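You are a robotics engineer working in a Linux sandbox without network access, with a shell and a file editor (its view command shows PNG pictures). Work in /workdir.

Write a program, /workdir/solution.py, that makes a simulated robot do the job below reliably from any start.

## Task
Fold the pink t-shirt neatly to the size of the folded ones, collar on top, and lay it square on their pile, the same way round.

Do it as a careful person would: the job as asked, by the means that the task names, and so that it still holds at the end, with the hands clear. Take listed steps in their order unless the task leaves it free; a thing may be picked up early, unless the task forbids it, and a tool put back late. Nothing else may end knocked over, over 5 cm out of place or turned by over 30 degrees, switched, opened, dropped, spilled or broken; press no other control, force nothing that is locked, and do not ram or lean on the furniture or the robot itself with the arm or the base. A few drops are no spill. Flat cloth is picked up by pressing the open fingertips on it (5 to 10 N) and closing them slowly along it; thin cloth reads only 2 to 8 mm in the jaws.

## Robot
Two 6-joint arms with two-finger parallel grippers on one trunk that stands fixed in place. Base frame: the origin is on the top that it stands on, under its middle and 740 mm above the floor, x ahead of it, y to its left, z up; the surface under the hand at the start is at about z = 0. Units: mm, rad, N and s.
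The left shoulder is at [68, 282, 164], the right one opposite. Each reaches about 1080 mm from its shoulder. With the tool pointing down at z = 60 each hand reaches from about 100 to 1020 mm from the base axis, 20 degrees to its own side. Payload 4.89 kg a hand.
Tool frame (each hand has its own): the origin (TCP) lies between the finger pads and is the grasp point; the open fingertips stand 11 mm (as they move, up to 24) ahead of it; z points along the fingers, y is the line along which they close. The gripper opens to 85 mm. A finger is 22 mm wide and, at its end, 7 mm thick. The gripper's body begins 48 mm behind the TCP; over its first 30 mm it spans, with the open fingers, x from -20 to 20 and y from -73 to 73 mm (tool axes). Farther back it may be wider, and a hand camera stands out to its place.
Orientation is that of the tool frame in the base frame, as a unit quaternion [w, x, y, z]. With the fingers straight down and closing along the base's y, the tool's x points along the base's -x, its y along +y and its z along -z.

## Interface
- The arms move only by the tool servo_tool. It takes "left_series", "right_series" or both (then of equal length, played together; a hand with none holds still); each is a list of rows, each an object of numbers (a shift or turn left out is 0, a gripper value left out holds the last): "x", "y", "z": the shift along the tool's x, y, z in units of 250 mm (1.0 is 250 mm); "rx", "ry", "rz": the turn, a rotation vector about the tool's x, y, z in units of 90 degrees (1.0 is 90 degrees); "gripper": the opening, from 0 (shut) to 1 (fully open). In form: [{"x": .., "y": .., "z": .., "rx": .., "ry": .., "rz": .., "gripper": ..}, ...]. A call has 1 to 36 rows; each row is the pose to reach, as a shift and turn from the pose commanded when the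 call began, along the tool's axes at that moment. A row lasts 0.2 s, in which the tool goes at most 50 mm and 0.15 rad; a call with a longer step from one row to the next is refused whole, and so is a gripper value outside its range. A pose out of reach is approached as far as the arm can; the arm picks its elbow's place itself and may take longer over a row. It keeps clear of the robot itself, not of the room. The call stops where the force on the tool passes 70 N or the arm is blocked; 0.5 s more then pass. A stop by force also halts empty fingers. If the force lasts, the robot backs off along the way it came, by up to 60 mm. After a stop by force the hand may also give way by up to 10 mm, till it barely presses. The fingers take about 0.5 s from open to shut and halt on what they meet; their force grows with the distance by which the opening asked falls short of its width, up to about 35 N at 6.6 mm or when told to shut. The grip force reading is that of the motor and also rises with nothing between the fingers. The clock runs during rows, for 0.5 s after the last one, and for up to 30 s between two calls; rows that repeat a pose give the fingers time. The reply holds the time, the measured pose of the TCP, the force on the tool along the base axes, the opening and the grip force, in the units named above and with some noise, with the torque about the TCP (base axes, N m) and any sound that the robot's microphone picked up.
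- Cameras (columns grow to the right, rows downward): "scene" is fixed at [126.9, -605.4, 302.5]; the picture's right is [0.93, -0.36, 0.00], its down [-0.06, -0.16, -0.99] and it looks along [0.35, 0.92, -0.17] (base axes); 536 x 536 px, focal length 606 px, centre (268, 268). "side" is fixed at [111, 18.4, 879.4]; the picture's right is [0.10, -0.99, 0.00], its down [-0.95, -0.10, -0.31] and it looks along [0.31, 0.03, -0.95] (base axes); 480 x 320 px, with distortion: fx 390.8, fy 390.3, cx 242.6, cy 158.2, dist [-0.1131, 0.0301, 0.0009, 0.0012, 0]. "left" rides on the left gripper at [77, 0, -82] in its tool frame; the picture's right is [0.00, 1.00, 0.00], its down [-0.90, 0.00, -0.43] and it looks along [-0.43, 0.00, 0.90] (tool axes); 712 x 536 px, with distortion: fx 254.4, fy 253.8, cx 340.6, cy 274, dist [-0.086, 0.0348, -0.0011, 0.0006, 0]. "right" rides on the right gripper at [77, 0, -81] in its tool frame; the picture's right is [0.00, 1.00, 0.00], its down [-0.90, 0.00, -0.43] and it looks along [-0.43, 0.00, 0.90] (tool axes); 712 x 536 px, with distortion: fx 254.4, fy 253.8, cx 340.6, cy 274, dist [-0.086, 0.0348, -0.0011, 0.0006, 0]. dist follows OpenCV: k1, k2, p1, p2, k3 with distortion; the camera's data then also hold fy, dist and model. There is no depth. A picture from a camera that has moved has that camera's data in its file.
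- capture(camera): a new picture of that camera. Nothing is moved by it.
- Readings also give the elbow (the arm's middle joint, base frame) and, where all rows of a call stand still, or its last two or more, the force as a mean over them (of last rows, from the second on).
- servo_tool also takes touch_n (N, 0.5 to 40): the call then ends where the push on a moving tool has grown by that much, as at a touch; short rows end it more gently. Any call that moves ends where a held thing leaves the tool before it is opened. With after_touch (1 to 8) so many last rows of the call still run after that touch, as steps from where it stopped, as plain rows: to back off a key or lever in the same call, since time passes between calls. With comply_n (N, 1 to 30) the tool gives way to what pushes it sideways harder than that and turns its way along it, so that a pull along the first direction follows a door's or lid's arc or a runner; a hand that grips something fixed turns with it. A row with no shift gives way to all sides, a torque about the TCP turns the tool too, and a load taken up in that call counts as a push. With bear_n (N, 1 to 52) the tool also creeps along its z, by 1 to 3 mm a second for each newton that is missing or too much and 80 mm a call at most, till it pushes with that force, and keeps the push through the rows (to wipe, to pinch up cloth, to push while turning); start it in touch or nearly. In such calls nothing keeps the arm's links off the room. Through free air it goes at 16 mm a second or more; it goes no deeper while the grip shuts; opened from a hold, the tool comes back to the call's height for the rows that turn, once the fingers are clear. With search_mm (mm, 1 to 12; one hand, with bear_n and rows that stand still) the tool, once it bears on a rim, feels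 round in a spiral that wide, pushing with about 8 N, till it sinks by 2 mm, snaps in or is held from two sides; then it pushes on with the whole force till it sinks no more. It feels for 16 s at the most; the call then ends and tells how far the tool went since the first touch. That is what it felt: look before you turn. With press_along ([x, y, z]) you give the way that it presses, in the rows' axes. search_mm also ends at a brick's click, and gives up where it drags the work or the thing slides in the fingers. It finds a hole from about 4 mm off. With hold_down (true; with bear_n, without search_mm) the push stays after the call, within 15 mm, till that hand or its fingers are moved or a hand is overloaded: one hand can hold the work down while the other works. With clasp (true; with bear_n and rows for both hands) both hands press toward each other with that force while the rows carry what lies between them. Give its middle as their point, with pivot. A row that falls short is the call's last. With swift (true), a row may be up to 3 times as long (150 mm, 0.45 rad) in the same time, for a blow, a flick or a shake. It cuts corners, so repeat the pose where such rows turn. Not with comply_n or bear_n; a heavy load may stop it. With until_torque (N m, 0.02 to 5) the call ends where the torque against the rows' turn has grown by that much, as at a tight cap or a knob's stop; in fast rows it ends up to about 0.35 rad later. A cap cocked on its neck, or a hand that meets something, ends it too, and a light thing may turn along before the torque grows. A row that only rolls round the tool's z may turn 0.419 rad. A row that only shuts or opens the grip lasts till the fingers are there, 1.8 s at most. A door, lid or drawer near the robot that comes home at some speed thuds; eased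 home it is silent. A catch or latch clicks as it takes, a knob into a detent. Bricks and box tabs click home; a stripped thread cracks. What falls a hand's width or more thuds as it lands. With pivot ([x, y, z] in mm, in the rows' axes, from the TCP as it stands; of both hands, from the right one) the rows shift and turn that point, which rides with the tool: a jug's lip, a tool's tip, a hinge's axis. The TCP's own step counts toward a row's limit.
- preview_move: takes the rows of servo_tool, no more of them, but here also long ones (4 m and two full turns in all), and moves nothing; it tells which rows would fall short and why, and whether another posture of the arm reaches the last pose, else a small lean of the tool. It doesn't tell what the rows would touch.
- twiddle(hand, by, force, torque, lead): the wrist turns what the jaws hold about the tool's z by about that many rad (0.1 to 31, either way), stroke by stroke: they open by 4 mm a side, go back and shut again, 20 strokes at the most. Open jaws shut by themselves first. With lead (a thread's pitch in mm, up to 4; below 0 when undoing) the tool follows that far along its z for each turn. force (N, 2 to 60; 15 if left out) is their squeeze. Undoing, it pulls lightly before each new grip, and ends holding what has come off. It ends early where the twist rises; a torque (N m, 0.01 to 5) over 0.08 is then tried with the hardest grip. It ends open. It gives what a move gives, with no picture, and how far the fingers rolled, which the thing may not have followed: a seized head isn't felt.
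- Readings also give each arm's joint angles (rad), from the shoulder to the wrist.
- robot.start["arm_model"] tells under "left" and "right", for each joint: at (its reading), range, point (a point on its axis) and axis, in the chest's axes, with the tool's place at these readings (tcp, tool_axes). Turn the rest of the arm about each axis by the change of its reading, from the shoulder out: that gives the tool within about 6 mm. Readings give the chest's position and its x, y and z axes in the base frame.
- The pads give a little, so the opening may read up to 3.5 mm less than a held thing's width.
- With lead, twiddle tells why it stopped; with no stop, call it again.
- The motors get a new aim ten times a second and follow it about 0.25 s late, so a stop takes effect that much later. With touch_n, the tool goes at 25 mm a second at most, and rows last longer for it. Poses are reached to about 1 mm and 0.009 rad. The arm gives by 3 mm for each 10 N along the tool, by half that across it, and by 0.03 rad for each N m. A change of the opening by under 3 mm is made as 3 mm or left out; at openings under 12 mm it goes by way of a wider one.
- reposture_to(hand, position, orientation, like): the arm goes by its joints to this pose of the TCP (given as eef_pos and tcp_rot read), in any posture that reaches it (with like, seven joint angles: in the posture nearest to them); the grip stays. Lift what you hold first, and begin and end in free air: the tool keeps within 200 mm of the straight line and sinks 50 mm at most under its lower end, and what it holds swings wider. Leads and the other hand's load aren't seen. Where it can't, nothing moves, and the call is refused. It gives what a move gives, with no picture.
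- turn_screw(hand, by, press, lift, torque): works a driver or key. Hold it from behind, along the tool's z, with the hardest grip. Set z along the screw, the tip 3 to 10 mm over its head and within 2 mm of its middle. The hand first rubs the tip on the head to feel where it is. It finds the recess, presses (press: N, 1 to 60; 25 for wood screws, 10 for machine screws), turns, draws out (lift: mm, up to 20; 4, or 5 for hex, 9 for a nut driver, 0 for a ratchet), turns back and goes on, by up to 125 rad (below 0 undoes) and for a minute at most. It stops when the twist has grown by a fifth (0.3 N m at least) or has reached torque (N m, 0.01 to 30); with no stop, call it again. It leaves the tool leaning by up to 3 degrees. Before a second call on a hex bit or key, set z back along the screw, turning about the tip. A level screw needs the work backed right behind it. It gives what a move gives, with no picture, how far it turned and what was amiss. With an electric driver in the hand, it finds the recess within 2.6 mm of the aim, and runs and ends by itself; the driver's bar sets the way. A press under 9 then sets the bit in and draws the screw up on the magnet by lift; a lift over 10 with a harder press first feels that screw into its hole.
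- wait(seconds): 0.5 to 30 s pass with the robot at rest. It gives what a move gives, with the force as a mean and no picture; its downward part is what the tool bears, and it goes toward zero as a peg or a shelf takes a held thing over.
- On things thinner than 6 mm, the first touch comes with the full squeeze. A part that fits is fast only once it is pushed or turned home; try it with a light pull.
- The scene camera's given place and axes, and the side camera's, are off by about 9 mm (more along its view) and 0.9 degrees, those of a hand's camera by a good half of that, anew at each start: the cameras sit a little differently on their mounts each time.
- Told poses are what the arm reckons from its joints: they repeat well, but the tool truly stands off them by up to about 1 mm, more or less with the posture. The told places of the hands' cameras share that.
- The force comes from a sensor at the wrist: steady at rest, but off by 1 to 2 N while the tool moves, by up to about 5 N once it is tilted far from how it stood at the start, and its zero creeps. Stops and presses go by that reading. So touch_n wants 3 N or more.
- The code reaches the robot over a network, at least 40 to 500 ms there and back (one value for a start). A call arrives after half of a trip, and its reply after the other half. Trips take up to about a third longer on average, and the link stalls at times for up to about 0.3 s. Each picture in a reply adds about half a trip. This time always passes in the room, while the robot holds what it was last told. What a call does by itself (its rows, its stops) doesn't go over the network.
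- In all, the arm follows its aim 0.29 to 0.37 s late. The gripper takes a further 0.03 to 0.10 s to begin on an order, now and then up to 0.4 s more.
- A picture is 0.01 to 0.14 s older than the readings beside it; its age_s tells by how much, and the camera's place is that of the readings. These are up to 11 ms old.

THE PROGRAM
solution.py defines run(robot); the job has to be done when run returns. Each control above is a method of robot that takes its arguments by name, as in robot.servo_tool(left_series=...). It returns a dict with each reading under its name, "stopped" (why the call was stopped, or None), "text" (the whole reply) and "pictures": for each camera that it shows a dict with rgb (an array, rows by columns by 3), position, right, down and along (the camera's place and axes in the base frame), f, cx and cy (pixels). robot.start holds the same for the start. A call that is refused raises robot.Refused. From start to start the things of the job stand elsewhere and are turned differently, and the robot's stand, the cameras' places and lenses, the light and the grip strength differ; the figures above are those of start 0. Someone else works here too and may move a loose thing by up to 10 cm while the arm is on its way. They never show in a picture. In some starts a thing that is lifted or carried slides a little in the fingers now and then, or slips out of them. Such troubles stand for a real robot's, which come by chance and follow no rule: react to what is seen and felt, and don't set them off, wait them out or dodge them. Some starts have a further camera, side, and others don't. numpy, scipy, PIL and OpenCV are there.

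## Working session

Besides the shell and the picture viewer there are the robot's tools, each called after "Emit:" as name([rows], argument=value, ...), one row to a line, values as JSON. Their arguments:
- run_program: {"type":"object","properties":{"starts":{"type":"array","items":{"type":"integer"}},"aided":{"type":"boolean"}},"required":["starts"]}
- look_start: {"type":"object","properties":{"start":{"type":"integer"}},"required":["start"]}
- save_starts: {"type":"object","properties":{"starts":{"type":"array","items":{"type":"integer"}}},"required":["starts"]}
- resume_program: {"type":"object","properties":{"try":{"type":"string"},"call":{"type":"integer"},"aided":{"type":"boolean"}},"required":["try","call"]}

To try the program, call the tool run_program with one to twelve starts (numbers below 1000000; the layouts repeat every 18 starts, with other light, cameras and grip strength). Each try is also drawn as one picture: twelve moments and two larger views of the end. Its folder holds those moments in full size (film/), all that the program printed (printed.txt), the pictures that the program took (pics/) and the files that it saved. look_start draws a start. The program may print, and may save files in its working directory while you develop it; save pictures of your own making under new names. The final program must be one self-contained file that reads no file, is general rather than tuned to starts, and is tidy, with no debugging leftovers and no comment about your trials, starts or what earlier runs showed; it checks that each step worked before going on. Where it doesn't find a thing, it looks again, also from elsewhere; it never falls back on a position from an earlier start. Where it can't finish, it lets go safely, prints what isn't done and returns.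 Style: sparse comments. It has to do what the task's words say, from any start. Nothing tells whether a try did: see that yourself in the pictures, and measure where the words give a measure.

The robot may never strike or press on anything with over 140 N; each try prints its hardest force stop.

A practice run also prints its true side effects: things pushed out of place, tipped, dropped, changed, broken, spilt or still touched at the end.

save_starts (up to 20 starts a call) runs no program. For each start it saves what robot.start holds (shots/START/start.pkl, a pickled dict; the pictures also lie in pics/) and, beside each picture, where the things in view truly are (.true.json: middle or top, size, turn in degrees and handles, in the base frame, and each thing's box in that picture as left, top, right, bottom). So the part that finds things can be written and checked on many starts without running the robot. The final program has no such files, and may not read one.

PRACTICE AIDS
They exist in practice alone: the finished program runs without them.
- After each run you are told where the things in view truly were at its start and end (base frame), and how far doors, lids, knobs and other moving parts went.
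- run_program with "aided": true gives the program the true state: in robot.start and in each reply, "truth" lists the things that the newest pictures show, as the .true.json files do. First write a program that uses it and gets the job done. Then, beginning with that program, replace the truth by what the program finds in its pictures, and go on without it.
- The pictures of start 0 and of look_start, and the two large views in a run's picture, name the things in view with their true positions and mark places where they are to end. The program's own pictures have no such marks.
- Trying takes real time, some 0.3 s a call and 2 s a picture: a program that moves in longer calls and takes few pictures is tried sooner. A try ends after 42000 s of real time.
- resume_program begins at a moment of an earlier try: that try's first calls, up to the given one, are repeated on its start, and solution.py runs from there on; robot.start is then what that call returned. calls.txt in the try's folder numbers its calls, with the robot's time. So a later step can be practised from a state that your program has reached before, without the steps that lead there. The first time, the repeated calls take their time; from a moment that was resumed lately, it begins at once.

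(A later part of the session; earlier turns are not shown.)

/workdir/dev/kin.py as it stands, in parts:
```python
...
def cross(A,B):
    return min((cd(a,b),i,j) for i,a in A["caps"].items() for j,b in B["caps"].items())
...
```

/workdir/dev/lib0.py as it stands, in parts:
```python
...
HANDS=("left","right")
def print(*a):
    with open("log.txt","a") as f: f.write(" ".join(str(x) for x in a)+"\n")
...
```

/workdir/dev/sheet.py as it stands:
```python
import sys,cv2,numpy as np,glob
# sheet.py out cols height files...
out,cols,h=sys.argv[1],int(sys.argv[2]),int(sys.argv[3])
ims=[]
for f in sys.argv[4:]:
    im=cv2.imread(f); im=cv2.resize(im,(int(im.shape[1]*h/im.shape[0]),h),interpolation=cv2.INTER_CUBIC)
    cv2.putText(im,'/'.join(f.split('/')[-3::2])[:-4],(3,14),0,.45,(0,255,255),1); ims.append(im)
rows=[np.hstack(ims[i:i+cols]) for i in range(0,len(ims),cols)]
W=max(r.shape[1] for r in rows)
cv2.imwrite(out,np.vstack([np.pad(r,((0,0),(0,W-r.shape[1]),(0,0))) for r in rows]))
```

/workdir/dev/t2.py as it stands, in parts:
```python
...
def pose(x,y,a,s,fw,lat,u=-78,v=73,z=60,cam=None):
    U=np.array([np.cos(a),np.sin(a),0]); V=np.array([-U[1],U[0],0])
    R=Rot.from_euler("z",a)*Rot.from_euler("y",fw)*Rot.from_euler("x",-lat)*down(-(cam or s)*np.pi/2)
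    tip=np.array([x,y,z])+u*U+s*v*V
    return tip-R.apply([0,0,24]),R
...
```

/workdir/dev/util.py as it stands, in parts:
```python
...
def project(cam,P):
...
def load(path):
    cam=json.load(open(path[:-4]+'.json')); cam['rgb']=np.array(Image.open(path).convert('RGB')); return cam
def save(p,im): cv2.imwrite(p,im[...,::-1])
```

View /workdir/runs/006_start2/film.png

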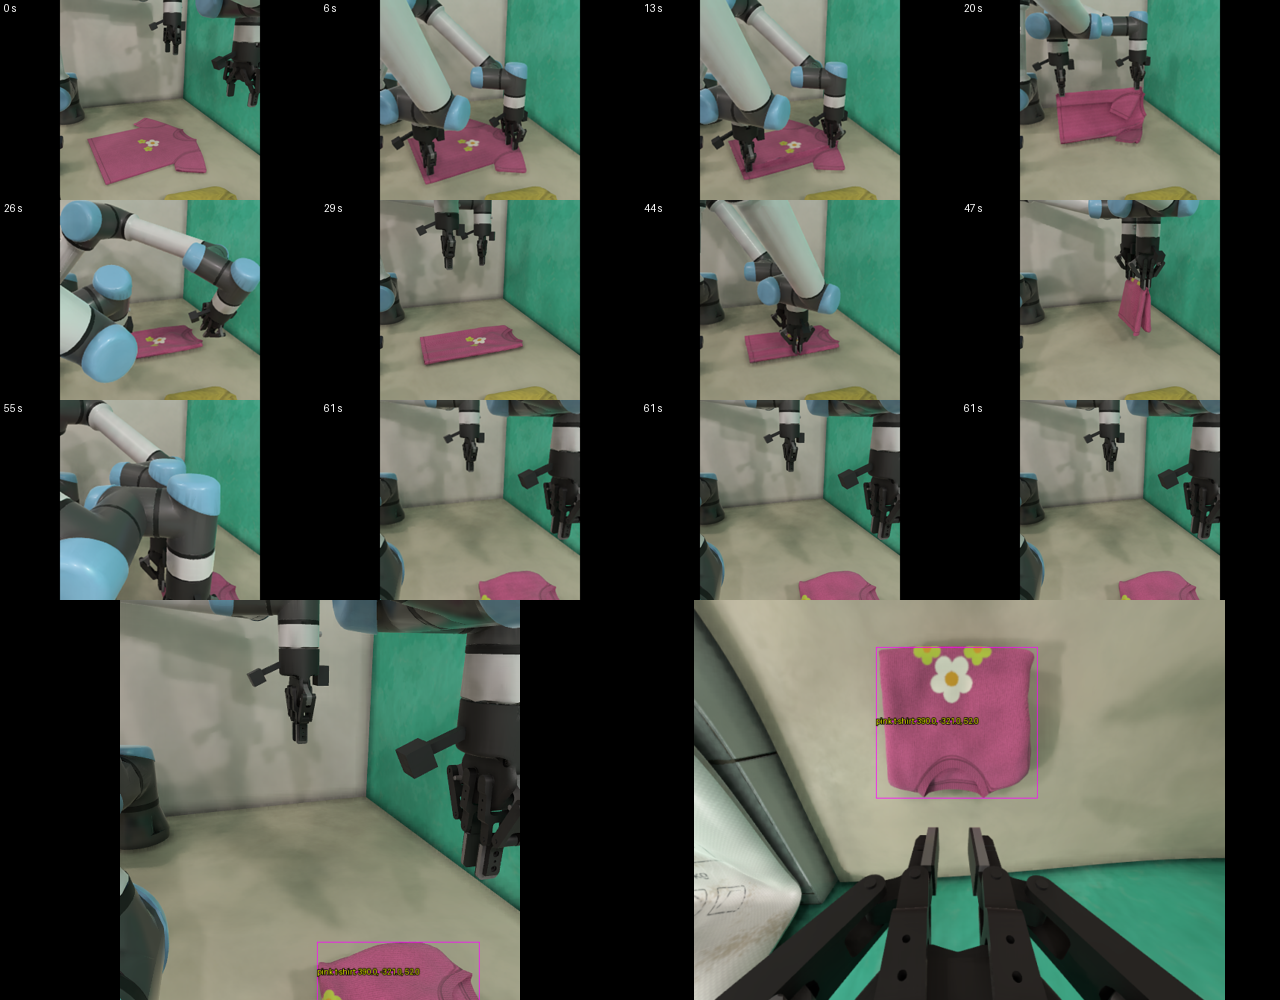

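View /workdir/view/a.png

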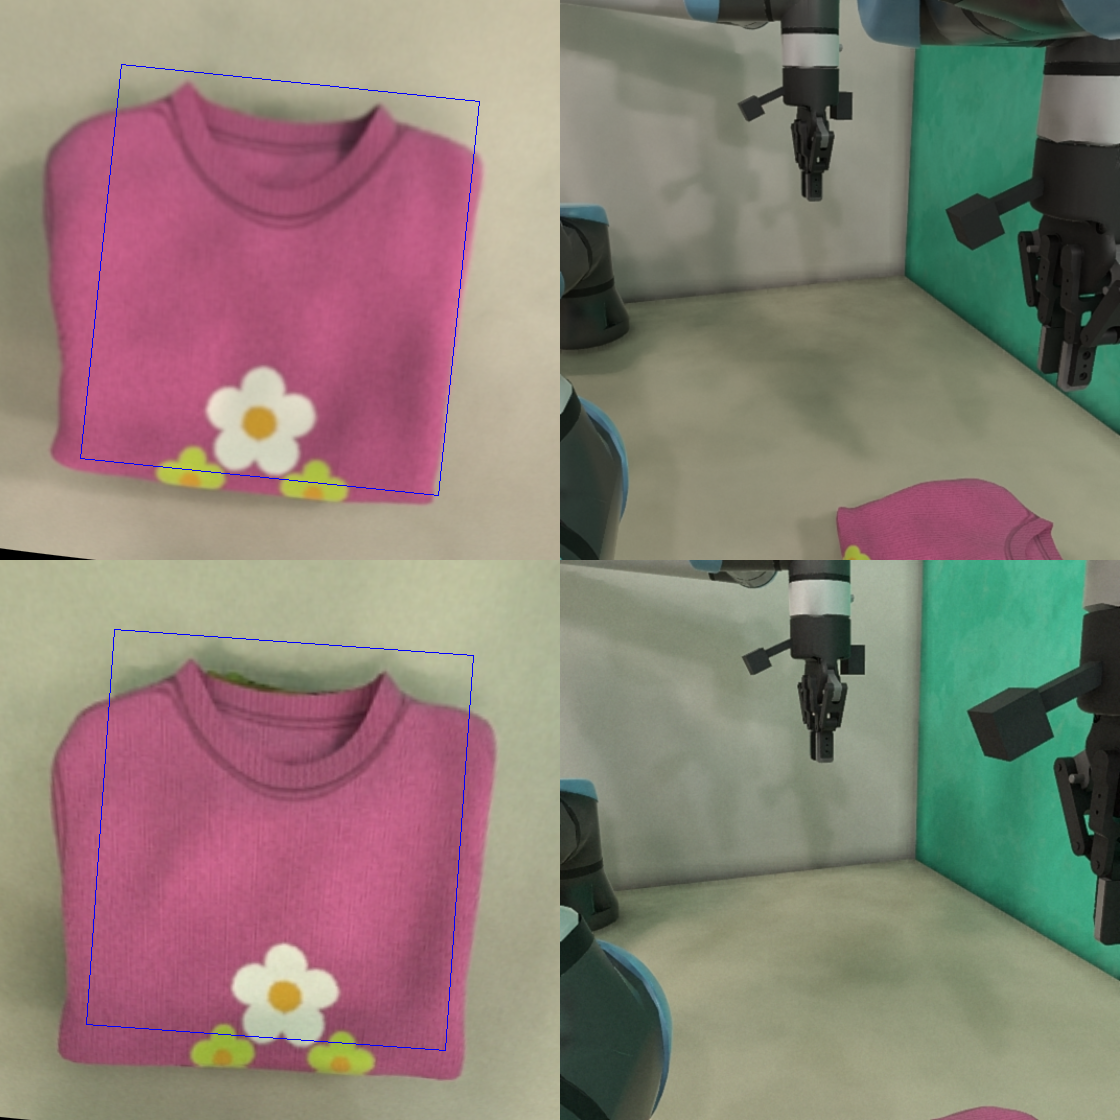

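```bash
cd /workdir && python dev/sheet.py view/a.png 3 400 runs/005_start9/pics/002_left.png runs/005_start9/pics/003_right.png runs/005_start13/pics/003_right.png runs/005_start11/pics/002_left.png runs/005_start11/pics/003_right.png runs/006_start2/pics/015_right.png
cd dev && cat > t4.py <<'E'
from util import *
from scipy.spatial.transform import Rotation as Rot
for i in range(18):
    d=pickle.load(open(f'../shots/{i}/start.pkl','rb')); o=[]
    for h in ("left","right"):
        w,x,y,z=d[h+"_tcp_rot"]; R=Rot.from_quat([x,y,z,w]); c=d["pictures"][h]
        M=R.inv().as_matrix()@np.array([c["right"],c["down"],c["along"]]).T
        N=np.array([[0,1,0],[-np.cos(.4445),0,-np.sin(.4445)],[-np.sin(.4445),0,np.cos(.4445)]]).T
        o+=[np.round(R.inv().apply(c["position"]-d[h+"_eef_pos"]),1),np.round(np.degrees(Rot.from_matrix(M@N.T).as_rotvec()),1),(c['f'],c['cx'],c['cy'],c['rgb'].shape[:2])]
    print(i,*o, list(d['pictures']))
E
python t4.py
```

```text
0 [ 76.6  -2.7 -81.5] [-0.1  0.2  0.1] (254.4, 340.6, 274.0, (536, 712)) [ 76.4   0.4 -81.6] [-0.1  0.1  0.1] (254.4, 340.6, 274.0, (536, 712)) ['scene', 'right', 'left', 'side']
1 [ 76.2  -1.5 -81.5] [ 0.1 -0.   0.1] (254.4, 340.6, 274.0, (536, 712)) [ 76.6   0.3 -81.7] [0.  0.1 0.1] (254.4, 340.6, 274.0, (536, 712)) ['scene', 'right', 'left', 'side']
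2 [ 77.2  -1.1 -80.6] [-0.  0.  0.] (254.4, 340.6, 274.0, (536, 712)) [ 76.6   0.5 -81.7] [-0.  0.  0.] (254.4, 340.6, 274.0, (536, 712)) ['scene', 'right', 'left', 'side']
3 [ 77.8   2.  -81.5] [ 0.1 -0.1 -0.1] (254.4, 340.6, 274.0, (536, 712)) [ 77.1  -0.7 -81.5] [ 0.   0.  -0.1] (254.4, 340.6, 274.0, (536, 712)) ['scene', 'right', 'left', 'side']
4 [ 77.2  -1.7 -81.3] [-0.  -0.1  0.1] (254.4, 340.6, 274.0, (536, 712)) [ 76.5   0.  -81.5] [-0.  -0.1  0.1] (254.4, 340.6, 274.0, (536, 712)) ['scene', 'right', 'left', 'side']
5 [ 76.1  -1.8 -81.3] [ 0.1 -0.   0. ] (254.4, 340.6, 274.0, (536, 712)) [ 76.4   0.7 -81.9] [0.1 0.1 0.1] (254.4, 340.6, 274.0, (536, 712)) ['scene', 'right', 'left', 'side']
6 [ 77.8  -1.4 -81.8] [-0.  -0.1 -0. ] (254.4, 340.6, 274.0, (536, 712)) [ 76.4  -0.2 -81.7] [-0.   0.  -0.1] (254.4, 340.6, 274.0, (536, 712)) ['scene', 'right', 'left', 'side']
7 [ 79.    1.9 -81.6] [ 0.1 -0.1  0.1] (254.4, 340.6, 274.0, (536, 712)) [ 77.   -0.7 -81.5] [ 0.1 -0.1  0.1] (254.4, 340.6, 274.0, (536, 712)) ['scene', 'right', 'left', 'side']
8 [ 77.7  -1.3 -81.3] [-0.   0.1 -0. ] (254.4, 340.6, 274.0, (536, 712)) [ 76.8   0.  -81.4] [-0.1  0.   0. ] (254.4, 340.6, 274.0, (536, 712)) ['scene', 'right', 'left', 'side']
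9 [ 76.7   1.8 -81.4] [-0.  -0.1 -0.1] (254.4, 340.6, 274.0, (536, 712)) [ 77.5   0.1 -81.8] [ 0.1 -0.1 -0. ] (254.4, 340.6, 274.0, (536, 712)) ['scene', 'right', 'left', 'side']
10 [ 75.6   1.6 -81.3] [ 0.  -0.2 -0. ] (254.4, 340.6, 274.0, (536, 712)) [ 77.2  -0.2 -81.7] [ 0.1 -0.1 -0. ] (254.4, 340.6, 274.0, (536, 712)) ['scene', 'right', 'left', 'side']
11 [ 78.7  -0.5 -81.3] [-0.  -0.  -0.1] (254.4, 340.6, 274.0, (536, 712)) [ 76.4  -0.1 -81.9] [ 0.  0. -0.] (254.4, 340.6, 274.0, (536, 712)) ['scene', 'right', 'left', 'side']
12 [ 76.8  -2.2 -81.4] [ 0.   0.  -0.1] (254.4, 340.6, 274.0, (536, 712)) [ 76.4   0.7 -81.6] [-0. -0. -0.] (254.4, 340.6, 274.0, (536, 712)) ['scene', 'right', 'left', 'side']
13 [ 76.8  -2.3 -81.2] [ 0.  -0.  -0.1] (254.4, 340.6, 274.0, (536, 712)) [ 76.4   0.3 -81.8] [ 0.   0.1 -0. ] (254.4, 340.6, 274.0, (536, 712)) ['scene', 'right', 'left', 'side']
14 [ 77.7   1.5 -81.8] [ 0.  -0.1  0. ] (254.4, 340.6, 274.0, (536, 712)) [ 77.2  -0.5 -81.6] [ 0.  -0.1  0. ] (254.4, 340.6, 274.0, (536, 712)) ['scene', 'right', 'left', 'side']
15 [ 79.   -1.1 -81.6] [ 0.   0.1 -0. ] (254.4, 340.6, 274.0, (536, 712)) [ 76.3  -0.3 -81.8] [-0.1  0.1 -0. ] (254.4, 340.6, 274.0, (536, 712)) ['scene', 'right', 'left', 'side']
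16 [ 77.9  -1.8 -81.2] [-0.1 -0.   0. ] (254.4, 340.6, 274.0, (536, 712)) [ 76.4  -0.1 -81.8] [-0.1 -0.   0. ] (254.4, 340.6, 274.0, (536, 712)) ['scene', 'right', 'left', 'side']
17 [ 75.    1.1 -81.3] [ 0.1 -0.  -0. ] (254.4, 340.6, 274.0, (536, 712)) [ 77.4   0.2 -81.7] [ 0. -0. -0.] (254.4, 340.6, 274.0, (536, 712)) ['scene', 'right', 'left', 'side']
```

View /workdir/view/a.png

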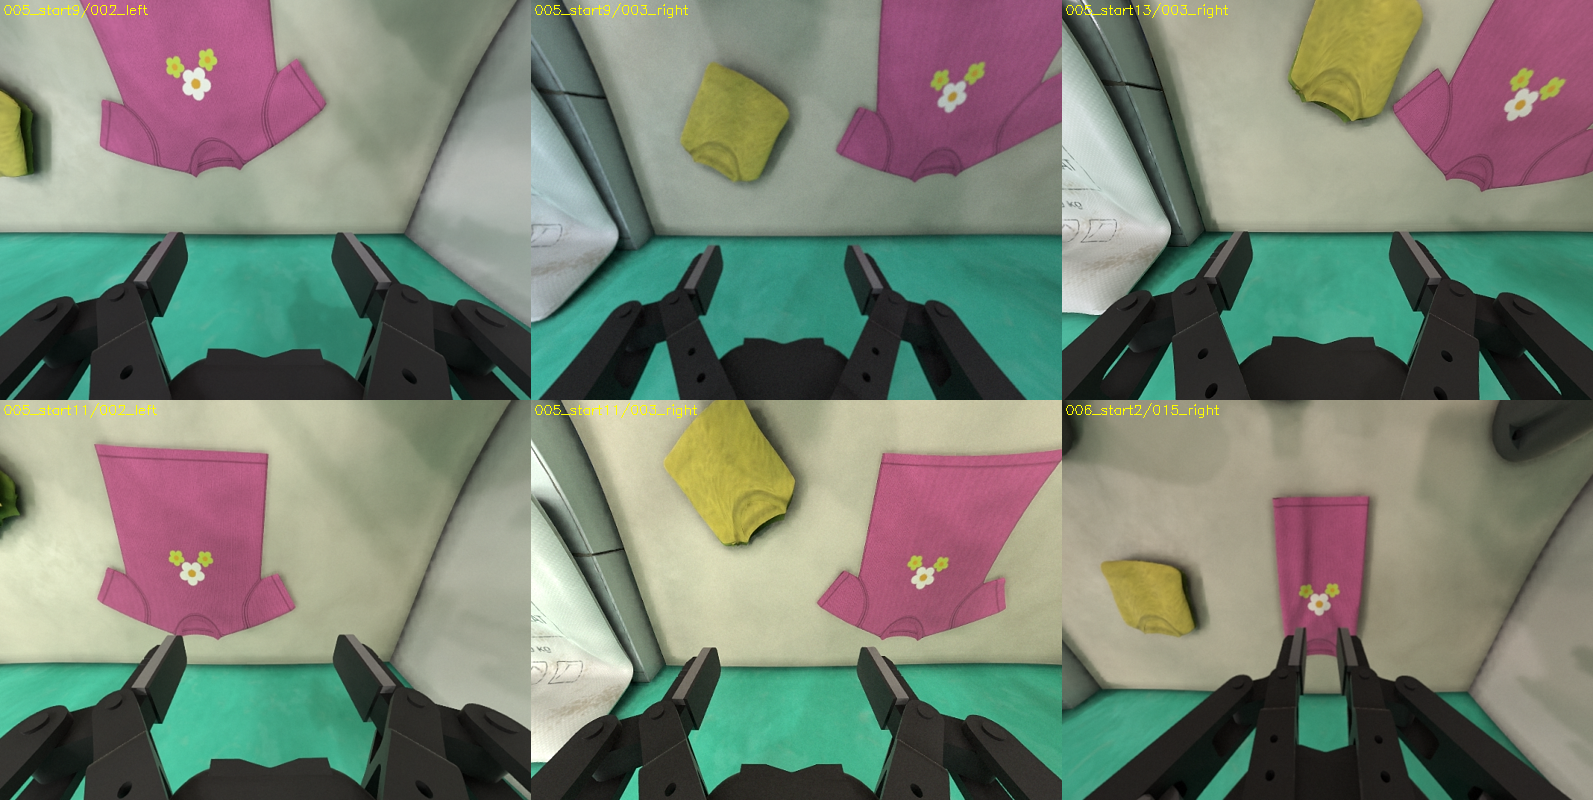

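```bash
cd /workdir && cat dev/e3.py; cat runs/005_start13/log.txt | cut -c1-260 | head -60; python - <<'E'
import json,numpy as np,glob,pickle
for i in range(18):
    T={}
    for f in glob.glob(f'shots/{i}/pics/*.true.json'):
        for t in json.load(open(f))['things']:
            if t['name'].startswith('pink'): T=t
    c=np.array(T['own_corners'])[:,:2]; hem=(c[0]+c[1])/2; U=np.array(T['neck'][:2])-hem; a=np.arctan2(U[1],U[0])
    U/=np.linalg.norm(U); V=np.array([-U[1],U[0]])
    d=pickle.load(open(f'shots/{i}/start.pkl','rb'))
    print(i,hem.round(),round(np.degrees(a)),(hem+25*U-85*V).round(),(hem+345*U-85*V).round(),np.round(d['left_eef_pos']),np.round(d['right_eef_pos']),d['chest position'])
E
```

```text
def run(robot):
    g=Rig(robot)
    g.go(left=(np.array([420,150,330]),down(0)),right=(np.array([420,-300,330]),down(0)),tag="look")
    g.snap("left","right")
    g.go(left=(np.array([330,100,400]),Rot.from_euler("y",.7)*down(0)),right=(np.array([420,-400,330]),Rot.from_euler("x",-.7)*down(0)),tag="look")
    g.snap("left","right")
    g.go(left=(np.array([420,150,330]),down(0)),right=(np.array([420,-300,330]),down(0)),tag="look")
    def pv(tag,**plans):
        r=robot.preview_move(**{h+"_series":g.rows(h,p) for h,p in plans.items()})
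        print(tag,{k:v for k,v in r.items() if k!="pictures"})
    for z in (80,280):
      for tilt in (-.5,0,.4,.8):
        R=Rot.from_euler("y",tilt)*down(np.pi/2)
        pv(f"z{z} tilt{tilt}",right=[(np.array([x,-400,z]),R,None) for x in range(420,120,-10)])
    for y in (-250,-330):
        pv(f"left y{y}",left=[(np.array([x,y,80]),down(-np.pi/2),None) for x in range(400,100,-10)],right=[(np.array([500,-560,300]),down(0),None)]*30)
    pv("gap",left=[(np.array([400,150-5*k,80]),down(-np.pi/2),None) for k in range(30)],right=[(np.array([400,-50,80]),down(np.pi/2),None)]*30)
0 [176.   7.] 10 [214. -73.] [530. -19.] [468. 308. 233.] [ 548. -119.  264.] [-0.1, 0.3, 164.1]
1 [196.   1.] 20 [250. -70.] [549.  42.] [676. 278. 249.] [ 614. -201.  267.] [0.1, 0.1, 163.9]
2 [163.  27.] 9 [201. -53.] [517.  -5.] [516. 220. 340.] [ 563. -191.  258.] [-0.0, -0.0, 164.0]
3 [270. -40.] 17 [ 319. -114.] [625. -19.] [472. 304. 330.] [ 520. -212.  236.] [0.2, 0.1, 164.0]
4 [224.  70.] 10 [264.  -9.] [579.  48.] [461. 484. 308.] [474.   2. 254.] [0.1, -0.1, 164.0]
5 [218.  42.] 0 [243. -43.] [563. -43.] [663. 356. 286.] [ 608. -152.  265.] [0.1, -0.0, 164.0]
6 [183.  56.] 6 [217. -26.] [535.   7.] [479. 292. 273.] [ 602. -248.  248.] [0.1, 0.0, 164.2]
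7 [222. 190.] -14 [226. 102.] [536.  26.] [509. 414. 305.] [561.   4. 317.] [0.0, -0.2, 163.9]
8 [224. 151.] -15 [226.  62.] [534. -22.] [480. 292. 303.] [ 548. -120.  258.] [-0.0, -0.1, 164.1]
9 [76.  2.] 9 [114. -79.] [430. -28.] [478. 293. 337.] [ 523. -203.  305.] [0.0, -0.1, 163.9]
10 [179. -22.] 16 [227. -97.] [534.  -7.] [622. 338. 260.] [ 542. -142.  264.] [0.1, -0.0, 164.0]
11 [244.  24.] -3 [265. -63.] [585. -77.] [661. 277. 240.] [ 545. -131.  310.] [0.0, 0.0, 164.0]
12 [216.   6.] 16 [264. -69.] [572.  19.] [666. 348. 250.] [ 682. -260.  263.] [0.1, -0.1, 164.1]
13 [120. 156.] -16 [119.  67.] [426. -23.] [556. 432. 306.] [560. -26. 313.] [0.1, -0.1, 164.1]
14 [234. -43.] 29 [ 297. -106.] [577.  48.] [624. 349. 236.] [ 628. -153.  234.] [-0.0, 0.1, 164.0]
15 [142.  38.] 0 [167. -47.] [487. -46.] [468. 308. 306.] [ 605. -249.  323.] [0.1, 0.0, 163.8]
16 [146. 136.] -7 [160.  48.] [478.   7.] [480. 375. 277.] [552. -97. 319.] [-0.1, -0.0, 163.9]
17 [164.  78.] 1 [191.  -6.] [511.   2.] [564. 263. 304.] [ 535. -168.  259.] [-0.1, 0.1, 164.0]cat: runs/005_start13/log.txt: No such file or directory
```

```bash
cd /workdir && python dev/sheet.py view/a.png 3 400 runs/006_start2/pics/024_scene.png runs/006_start2/pics/025_right.png runs/006_start2/pics/029_right.png runs/006_start10/pics/024_scene.png runs/006_start10/pics/025_right.png runs/006_start10/pics/029_right.png
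```

```text
(no output)
```

View /workdir/view/a.png

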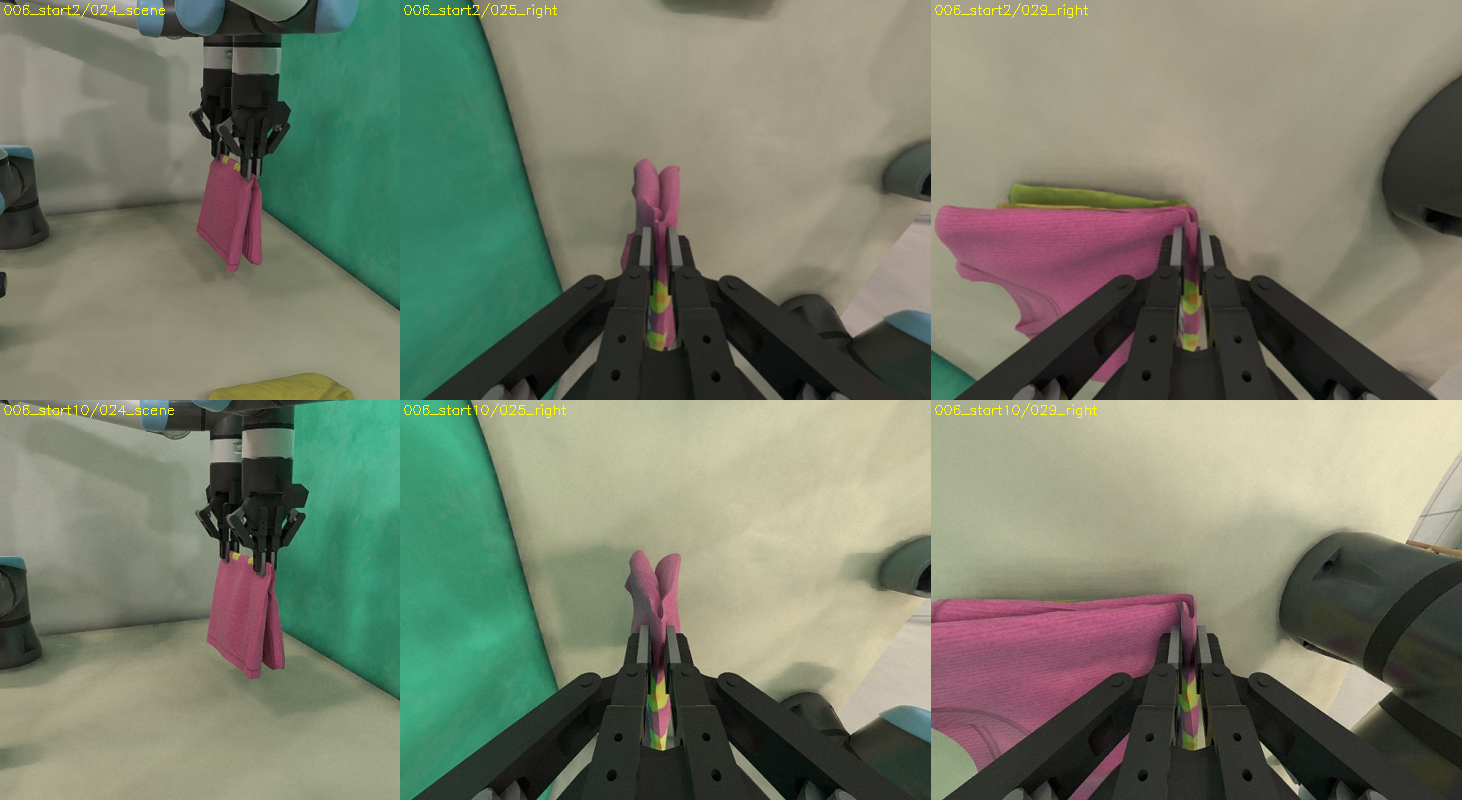

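```bash
cd /workdir && python dev/sheet.py view/a.png 3 460 shots/9/pics/000_scene.png shots/13/pics/000_scene.png runs/005_start13/pics/006_left.png; cat runs/005_start13/printed.txt | cut -c1-300 | head -40
```

```text
look t 3.0 real 5 stop None ('left', [420.5, 150.5, 330.0], [0.0, 0.0, 0.3], 85.1, 0.1) ('right', [421.3, -299.6, 329.5], [-0.2, 0.1, 0.3], 85.1, 0.1) []
look t 5.9 real 5 stop None ('left', [330.3, 100.0, 399.8], [0.3, 2.1, 0.4], 85.1, 0.1) ('right', [420.8, -399.6, 329.7], [-0.3, 1.3, 0.5], 85.1, 0.0) []
look t 8.9 real 5 stop None ('left', [420.2, 150.1, 330.0], [-0.5, -0.4, 0.6], 85.1, 0.0) ('right', [420.8, -300.3, 330.5], [-0.1, 0.2, -0.2], 85.1, 0.1) []
z80 tilt-0.5 {'stopped': None, 'text': "right hand would fall short: row 1, 2, 3, 4, 5, 6, 7, 8, 9, 10, 11, 12, 13, 14, 15, 16, 17, 18, 19, 20, 21, 22, 23, 24, 25, 26, 27, 28, 29, 30 (row 1: the arm would meet the robot's body; short by 7.0 mm and 0.035 rad; no clear posture reaches the last pose fr
z80 tilt0 {'stopped': None, 'text': "right hand would fall short: row 18, 19, 20, 21, 22, 23, 24, 25, 26, 27, 28, 29, 30 (row 18: the arm would meet the robot's body; short by 8.0 mm and 0.0 rad; no clear posture reaches the last pose from here)", 'right hand would fall short': "row 18, 19, 20, 21, 
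z80 tilt0.4 {'stopped': None, 'text': "right hand would fall short: row 24, 25, 26, 27, 28, 29, 30 (row 24: the arm would meet the robot's body; short by 10.0 mm and 0.0 rad; no clear posture reaches the last pose from here)", 'right hand would fall short': "row 24, 25, 26, 27, 28, 29, 30 (row 24: t
z80 tilt0.8 {'stopped': None, 'text': "right hand would fall short: row 26, 27, 28, 29, 30 (row 26: the arm would meet the robot's body; short by 10.0 mm and 0.0 rad; no clear posture reaches the last pose from here)", 'right hand would fall short': "row 26, 27, 28, 29, 30 (row 26: the arm would mee
z280 tilt-0.5 {'stopped': None, 'text': "right hand would fall short: row 7, 8, 9, 10, 11, 12, 13, 14, 15, 16, 17, 18, 19, 20, 21, 22, 23, 24, 25, 26, 27, 28, 29, 30 (row 7: the arm would meet the robot's body; short by 4.0 mm and 0.0 rad; no clear posture reaches the last pose from here)", 'right h
z280 tilt0 {'stopped': None, 'text': "right hand would fall short: row 19, 20, 21, 22, 23, 24, 25, 26, 27, 28, 29, 30 (row 19: the arm would meet the robot's body; short by 6.0 mm and 0.0 rad; no clear posture reaches the last pose from here; it does with the tool turned by [-0.524, 0.0, 0.0] rad ab
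z280 tilt0.4 {'stopped': None, 'text': "right hand would fall short: row 29, 30 (row 29: the arm would meet the robot's body; short by 10.0 mm and 0.0 rad; another posture of the arm reaches the last pose)", 'right hand would fall short': "row 29, 30 (row 29: the arm would meet the robot's body; sho
z280 tilt0.8 {'stopped': None, 'text': 'every row is in reach', 'every row is in reach': ''}
left y-250 {'stopped': None, 'text': 'left hand would fall short: row 14, 15, 16, 17, 18, 19, 20, 21, 22, 23, 24, 25, 26, 27, 28, 29, 30 (row 14: the arm would meet the other arm; short by 9.0 mm and 0.0 rad; no clear posture reaches the last pose from here)', 'left hand would fall short': 'row 14, 
left y-330 {'stopped': None, 'text': 'left hand would fall short: row 13, 14, 15, 16, 17, 18, 19, 20, 21, 22, 23, 24, 25, 26, 27, 28, 29, 30 (row 13: the arm would meet the other arm; short by 13.0 mm and 0.0 rad; no clear posture reaches the last pose from here)', 'left hand would fall short': 'row
gap {'stopped': None, 'text': 'left hand would fall short: row 26, 27, 28, 29, 30 (row 26: the arm would meet the other arm; short by 7.0 mm and 0.0 rad; another posture of the arm reaches the last pose)', 'left hand would fall short': 'row 26, 27, 28, 29, 30 (row 26: the arm would meet the other ar
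```

View /workdir/view/a.png

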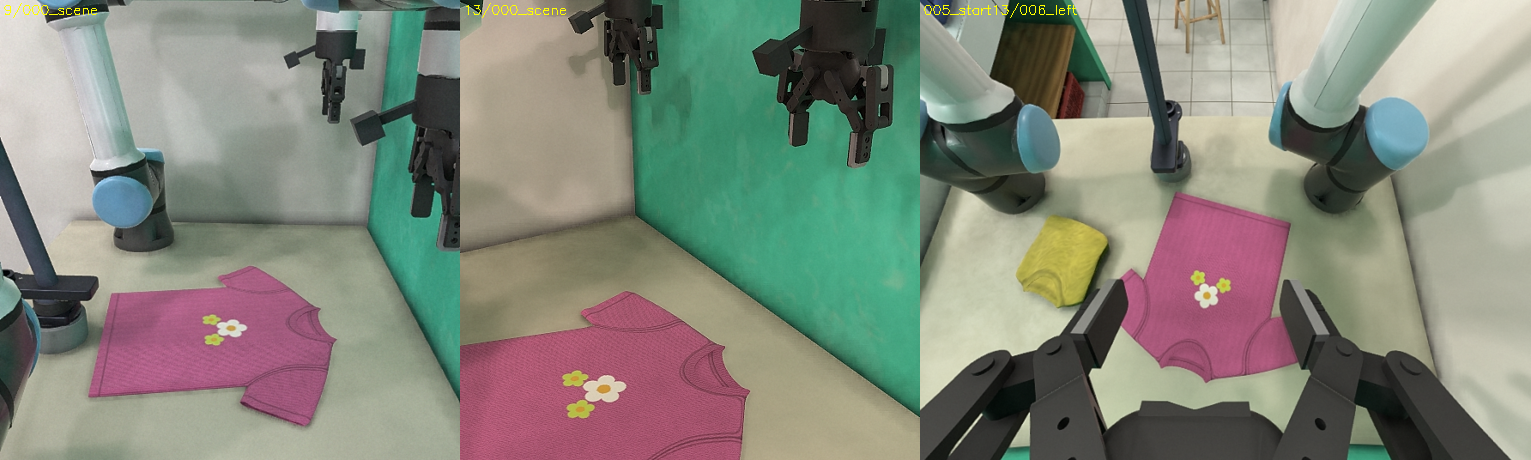

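```bash
cd /workdir/dev && cat > t5.py <<'E'
from util import *
from scipy.optimize import least_squares
c1=load('../runs/005_start13/pics/006_left.png'); c2=pickle.load(open('../shots/9/start.pkl','rb'))['pictures']['scene']
k=536/460
for a,b in [((234,170),(97,280)),((255,170),(97,279)),((232,5),(0,142))]:
    r=least_squares(lambda p:np.r_[project(c1,p)-np.array(a)*k,project(c2,p)-np.array(b)*k],[50,0,100]); print(r.x.round(),r.fun.round())
E
python t5.py
cat > arm2.py <<'E'
import numpy as np
from scipy.spatial.transform import Rotation
from scipy.spatial.distance import cdist
from scipy.optimize import minimize
DOWN=Rotation.from_quat([0,1,0,0]); TIP=24; UP=np.array([0,0,1.]); SIDE=dict(left=1,right=-1); HANDS=("left","right")
def rotation(pose):
    return Rotation.from_rotvec([-pose[5], pose[4], 0]) * Rotation.from_euler("z", pose[3]) * DOWN
def balls(*rods):
    return np.vstack([np.c_[a+np.outer(np.arange(n)/max(n-1,1),np.subtract(b,a)),np.full(n,r)] for a,b,r,n in rods])
HAND=balls(([0,0,12],[0,0,-40],14,3),([0,-40,-60],[0,40,-60],20,5),([77,0,-82],[60,0,-100],22,2),([-35,0,-125],[-35,0,-145],22,2),([0,0,-95],[0,0,-262],40,7))
POST=balls(([0,0,10],[0,0,80],48,3),([0,0,105],[55,0,105],25,4),([25,0,120],[-80,0,570],15,16))
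def arm(hand,pose):
    s=SIDE[hand]; base=np.array([60,420*s,164.]); M=rotation(pose).as_matrix(); Z=M[:,2]; tcp=pose[:3]-TIP*Z
    W=tcp-242*Z; d=W-base; D=np.hypot(d[0],d[1])
    phi=np.arctan2(d[1],d[0])+s*np.arcsin(134/max(D,135))
    e=np.array([np.cos(phi),np.sin(phi),0]); n=s*np.array([e[1],-e[0],0])
    a=s*np.cross(n,Z); a/=np.linalg.norm(a)
    P5=W-100*a; r=(P5-base)@e; z=P5[2]-164; L=np.hypot(r,z); Lc=np.clip(L,100,816)
    el=np.arctan2(z,r)+np.arccos((425**2+Lc*Lc-392**2)/(850*Lc))
    E=base+425*(np.cos(el)*e+np.sin(el)*UP); P4=P5-127*n
    inner=balls((base-150*UP,base+20*UP,62,7),(base+38*n,base+158*n,60,6),(base+138*n,E+138*n,50,14))
    mid=balls((E+27*n,E+147*n,55,4),(E+7*n,P4,38,12))
    outer=np.vstack([balls((P4-20*n,P5,40,5),(P5-10*a,W+10*a,40,4)),np.c_[tcp+HAND[:,:3]@M.T,HAND[:,3]]])
    return inner,mid,outer,max(0,L-795)+max(0,160-D)+max(0,150-L)
def gaps(a,b): return cdist(a[:,:3],b[:,:3])-a[:,3,None]-b[:,3]
def terms(poses,margin=36,floor=0,wall=1e4):
    A={h:arm(h,p) for h,p in zip(HANDS,poses)}; out={}
    for h,o in (HANDS,HANDS[::-1]):
        inner,mid,outer,far=A[h]; allb=np.vstack([mid,outer])
        out[h+"reach"]=far
        out[h+"self"]=margin-gaps(outer,inner).min()
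        out[h+"other"]=margin-gaps(allb,A[o][0]).min()
        out[h+"post"]=20-gaps(allb,POST).min()
        k=np.delete(outer,[9,10,11],0)
        out[h+"floor"]=floor+10-(k[:,2]-k[:,3]).min()
        out[h+"wall"]=(allb[:,0]+allb[:,3]).max()+20-wall
    out["hands"]=20-gaps(np.vstack(A["left"][1:3]),np.vstack(A["right"][1:3])).min()
    allb=np.vstack(A["left"][1:3]); out["lwall"]=(allb[:,1]+allb[:,3]).max()-490
    return out
def solve(poses,twist=3,**kw):
    def moved(x): p=poses.copy(); p[:,3:]+=x.reshape(2,3)/[twist,1,1]; return p
    def cost(x): return x@x+.02*sum(max(0,v)**2 for v in terms(moved(x),**kw).values())
    rs=[minimize(cost,np.array(g*2,float),method="BFGS",options=dict(maxiter=40,gtol=1e-2,eps=1e-3)) for g in ([0,0,0],[0,.5,.5],[0,.3,.9])]
    r=min(rs,key=lambda r:r.fun); p=moved(r.x)
    return p,r.fun,{k:round(v) for k,v in terms(p,**kw).items() if v>.5}
def pair(x,y,a,u,z,v=72,yl=-np.pi/2,yr=np.pi/2):
    U=np.array([np.cos(a),np.sin(a)]); V=np.array([-U[1],U[0]])
    return np.array([[*(np.array([x,y])+u*U+s*v*V),z,a+yw,0,0] for s,yw in ((1,yl),(-1,yr))])
def show(p,a):
    c,s=np.cos(a),np.sin(a)
    return np.round([[q[4]*c+q[5]*s,-q[4]*s+q[5]*c,(q[3]-a+np.pi/4)%(np.pi/2)-np.pi/4] for q in p],2).tolist()
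if __name__=="__main__":
    from kin import PILES
    import time
    for k,(x,y,a) in PILES.items():
        a=np.radians(a); t=time.time()
        p,f,v=solve(pair(x,y,a,-79,58),floor=65); p2,f2,v2=solve(pair(x,y,a,110,255))
        print(k,PILES[k],show(p,a),round(f,2),v,"| hang",show(p2,a) if f2>.002 else "",v2,round(time.time()-t,1))
E
python arm2.py
```

```text
[105. -17. 130.] [ 0.  7. -5. -3.]
[ 92.  21. 111.] [ 0.  7. -5. -2.]
[-22.  22. 333.] [-0. -0.  0.  1.]
0 (280, -343, 4) [[0.46, 0.28, 0.01], [0.17, 0.42, 0.01]] 0.5 {} | hang  {} 1.0
1 (266, -321, -16) [[-0.05, 0.15, 0.0], [0.45, 0.4, -0.01]] 0.4 {'rightself': 1} | hang  {} 0.8
2 (402, -329, -6) [[0.0, 0.0, 0.0], [0.0, 0.0, 0.0]] 0.0 {} | hang  {} 0.8
3 (426, -355, -18) [[0.0, 0.0, 0.0], [0.0, 0.0, 0.0]] 0.0 {} | hang [[-0.18, 0.13, -0.0], [-0.0, -0.01, -0.0]] {} 1.1
4 (196, -200, 37) [[0.26, 0.2, -0.01], [0.05, 0.29, -0.0]] 0.2 {} | hang  {} 1.0
5 (472, -341, -13) [[0.0, 0.0, 0.0], [0.0, 0.0, 0.0]] 0.0 {} | hang [[-0.18, 0.14, -0.0], [-0.0, -0.01, -0.0]] {} 1.0
6 (353, -317, 11) [[0.1, 0.05, -0.0], [0.08, 0.12, -0.0]] 0.03 {} | hang  {} 0.8
7 (251, -269, -5) [[-0.03, 0.1, 0.0], [0.38, 0.32, -0.0]] 0.26 {} | hang  {} 1.0
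8 (343, -367, 0) [[0.19, 0.13, 0.0], [0.19, 0.19, -0.0]] 0.13 {} | hang  {} 1.0
9 (365, -399, -30) [[-0.0, -0.01, -0.0], [0.01, 0.01, -0.0]] 0.0 {} | hang [[-0.29, 0.14, -0.01], [-0.01, -0.03, -0.01]] {} 1.6
10 (352, -380, -4) [[0.16, 0.11, 0.0], [0.12, 0.17, 0.0]] 0.08 {} | hang [[-0.03, 0.05, 0.0], [0.0, 0.0, 0.0]] {} 1.7
11 (282, -391, 35) [[0.8, 0.17, -0.2], [0.71, 0.24, -0.04]] 2.9 {'leftother': 5, 'leftfloor': 6, 'rightfloor': 1, 'hands': 2} | hang [[0.04, 0.03, 0.0], [-0.02, -0.02, 0.0]] {} 1.5
12 (267, -283, -7) [[-0.0, 0.16, 0.01], [0.27, 0.32, 0.0]] 0.2 {} | hang  {} 0.9
13 (258, -242, -22) [[-0.03, 0.04, -0.0], [0.25, 0.21, 0.02]] 0.12 {} | hang  {} 1.3
14 (264, -293, 6) [[0.32, 0.25, -0.01], [0.28, 0.3, 0.0]] 0.33 {} | hang  {} 1.1
15 (310, -401, 0) [[0.55, 0.2, -0.01], [0.28, 0.32, 0.0]] 0.52 {} | hang  {} 1.5
16 (326, -349, 15) [[0.34, 0.16, 0.01], [0.35, 0.21, -0.0]] 0.3 {} | hang  {} 1.0
17 (382, -413, 36) [[0.34, -0.11, -0.04], [0.19, -0.22, -0.0]] 0.23 {} | hang [[0.03, 0.03, 0.0], [-0.02, -0.02, 0.0]] {} 1.8
```

```bash
cd /workdir/dev && cat > t6.py <<'E'
from util import *
import glob
ims=[]
fs=[f'../runs/005_start{s}/pics/003_right.png' for s in (1,7,9,11,12,13)]+[f'../runs/006_start{s}/pics/015_right.png' for s in (0,2,6,8,10,15)]
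for f in fs:
    c=load(f); rgb=cv2.GaussianBlur(c['rgb'],(3,3),0); h,s,v=cv2.split(cv2.cvtColor(rgb.astype(np.float32)/255,cv2.COLOR_RGB2HSV))
    pink=(h>300)&(h<355)&(s>.28)&(v>.2); sat=(s>.45)&(v>.2)&~pink; dark=(v<.2)|((v<.33)&(s<.3))
    o=(rgb*.5).astype(np.uint8); o[pink]=(255,0,255); o[sat]=cv2.cvtColor(np.dstack([h,s*0+1,v*0+1]),cv2.COLOR_HSV2RGB)[sat]*255; o[dark]=(0,0,255)
    ims.append(cv2.resize(o,(400,301),interpolation=cv2.INTER_AREA))
    y=sat&(h>35)&(h<70); tb=~pink&~sat&~dark; tb[300:]=0
    q=lambda a,m:np.round(np.percentile(a[m],[2,50,98]),2)
    print(f[8:20],'pink',q(h,pink).round(),q(s,pink),q(v,pink),'yel',q(h,y).round(),q(s,y),q(v,y),'tab',q(s,tb),q(v,tb))
save('../view/a.png',np.vstack([np.hstack(ims[i:i+4]) for i in (0,4,8)]))
E
python t6.py
```

```text
005_start1/p pink [339. 340. 344.] [0.43 0.49 0.51] [0.44 0.58 0.66] yel [52. 54. 63.] [0.51 0.61 0.64] [0.47 0.56 0.65] tab [0.08 0.17 0.23] [0.37 0.64 0.76]
005_start7/p pink [336. 337. 343.] [0.39 0.47 0.49] [0.51 0.62 0.66] yel [53. 55. 63.] [0.52 0.59 0.62] [0.52 0.64 0.72] tab [0.   0.15 0.2 ] [0.41 0.71 1.  ]
005_start9/p pink [324. 326. 328.] [0.39 0.46 0.48] [0.42 0.55 0.6 ] yel [58. 61. 66.] [0.48 0.53 0.57] [0.48 0.56 0.63] tab [0.06 0.09 0.19] [0.37 0.58 0.78]
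005_start11/ pink [338. 339. 345.] [0.4  0.48 0.5 ] [0.57 0.69 0.75] yel [53. 55. 61.] [0.5  0.6  0.63] [0.53 0.69 0.8 ] tab [0.07 0.17 0.22] [0.42 0.77 0.98]
005_start12/ pink [333. 334. 339.] [0.39 0.48 0.49] [0.44 0.53 0.58] yel [54. 56. 62.] [0.51 0.58 0.6 ] [0.45 0.54 0.61] tab [0.08 0.12 0.18] [0.36 0.6  0.79]
005_start13/ pink [332. 334. 338.] [0.42 0.48 0.49] [0.48 0.6  0.65] yel [52. 55. 67.] [0.51 0.58 0.62] [0.5  0.64 0.72] tab [0.04 0.12 0.19] [0.36 0.67 0.85]
006_start0/p pink [325. 326. 331.] [0.34 0.46 0.47] [0.52 0.7  0.77] yel [57. 62. 67.] [0.45 0.51 0.66] [0.32 0.72 0.82] tab [0.08 0.1  0.18] [0.42 0.74 0.88]
006_start2/p pink [337. 338. 348.] [0.36 0.52 0.53] [0.44 0.6  0.65] yel [48. 51. 62.] [0.49 0.59 0.66] [0.4  0.65 0.71] tab [0.12 0.17 0.21] [0.38 0.6  0.71]
006_start6/p pink [342. 343. 350.] [0.4  0.51 0.52] [0.42 0.6  0.65] yel [50. 54. 64.] [0.5  0.61 0.69] [0.36 0.64 0.7 ] tab [0.18 0.22 0.27] [0.37 0.6  0.71]
006_start8/p pink [332. 333. 341.] [0.33 0.48 0.5 ] [0.47 0.65 0.72] yel [55. 58. 64.] [0.47 0.54 0.63] [0.48 0.69 0.76] tab [0.1  0.14 0.2 ] [0.4  0.67 0.79]
006_start10/ pink [338. 339. 348.] [0.37 0.49 0.51] [0.49 0.72 0.8 ] yel [52. 57. 65.] [0.48 0.57 0.66] [0.5  0.71 0.8 ] tab [0.14 0.19 0.24] [0.42 0.73 0.85]
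006_start15/ pink [334. 335. 344.] [0.34 0.49 0.5 ] [0.51 0.66 0.71] yel [54. 55. 65.] [0.48 0.56 0.65] [0.44 0.7  0.78] tab [0.09 0.14 0.2 ] [0.41 0.66 0.83]
```

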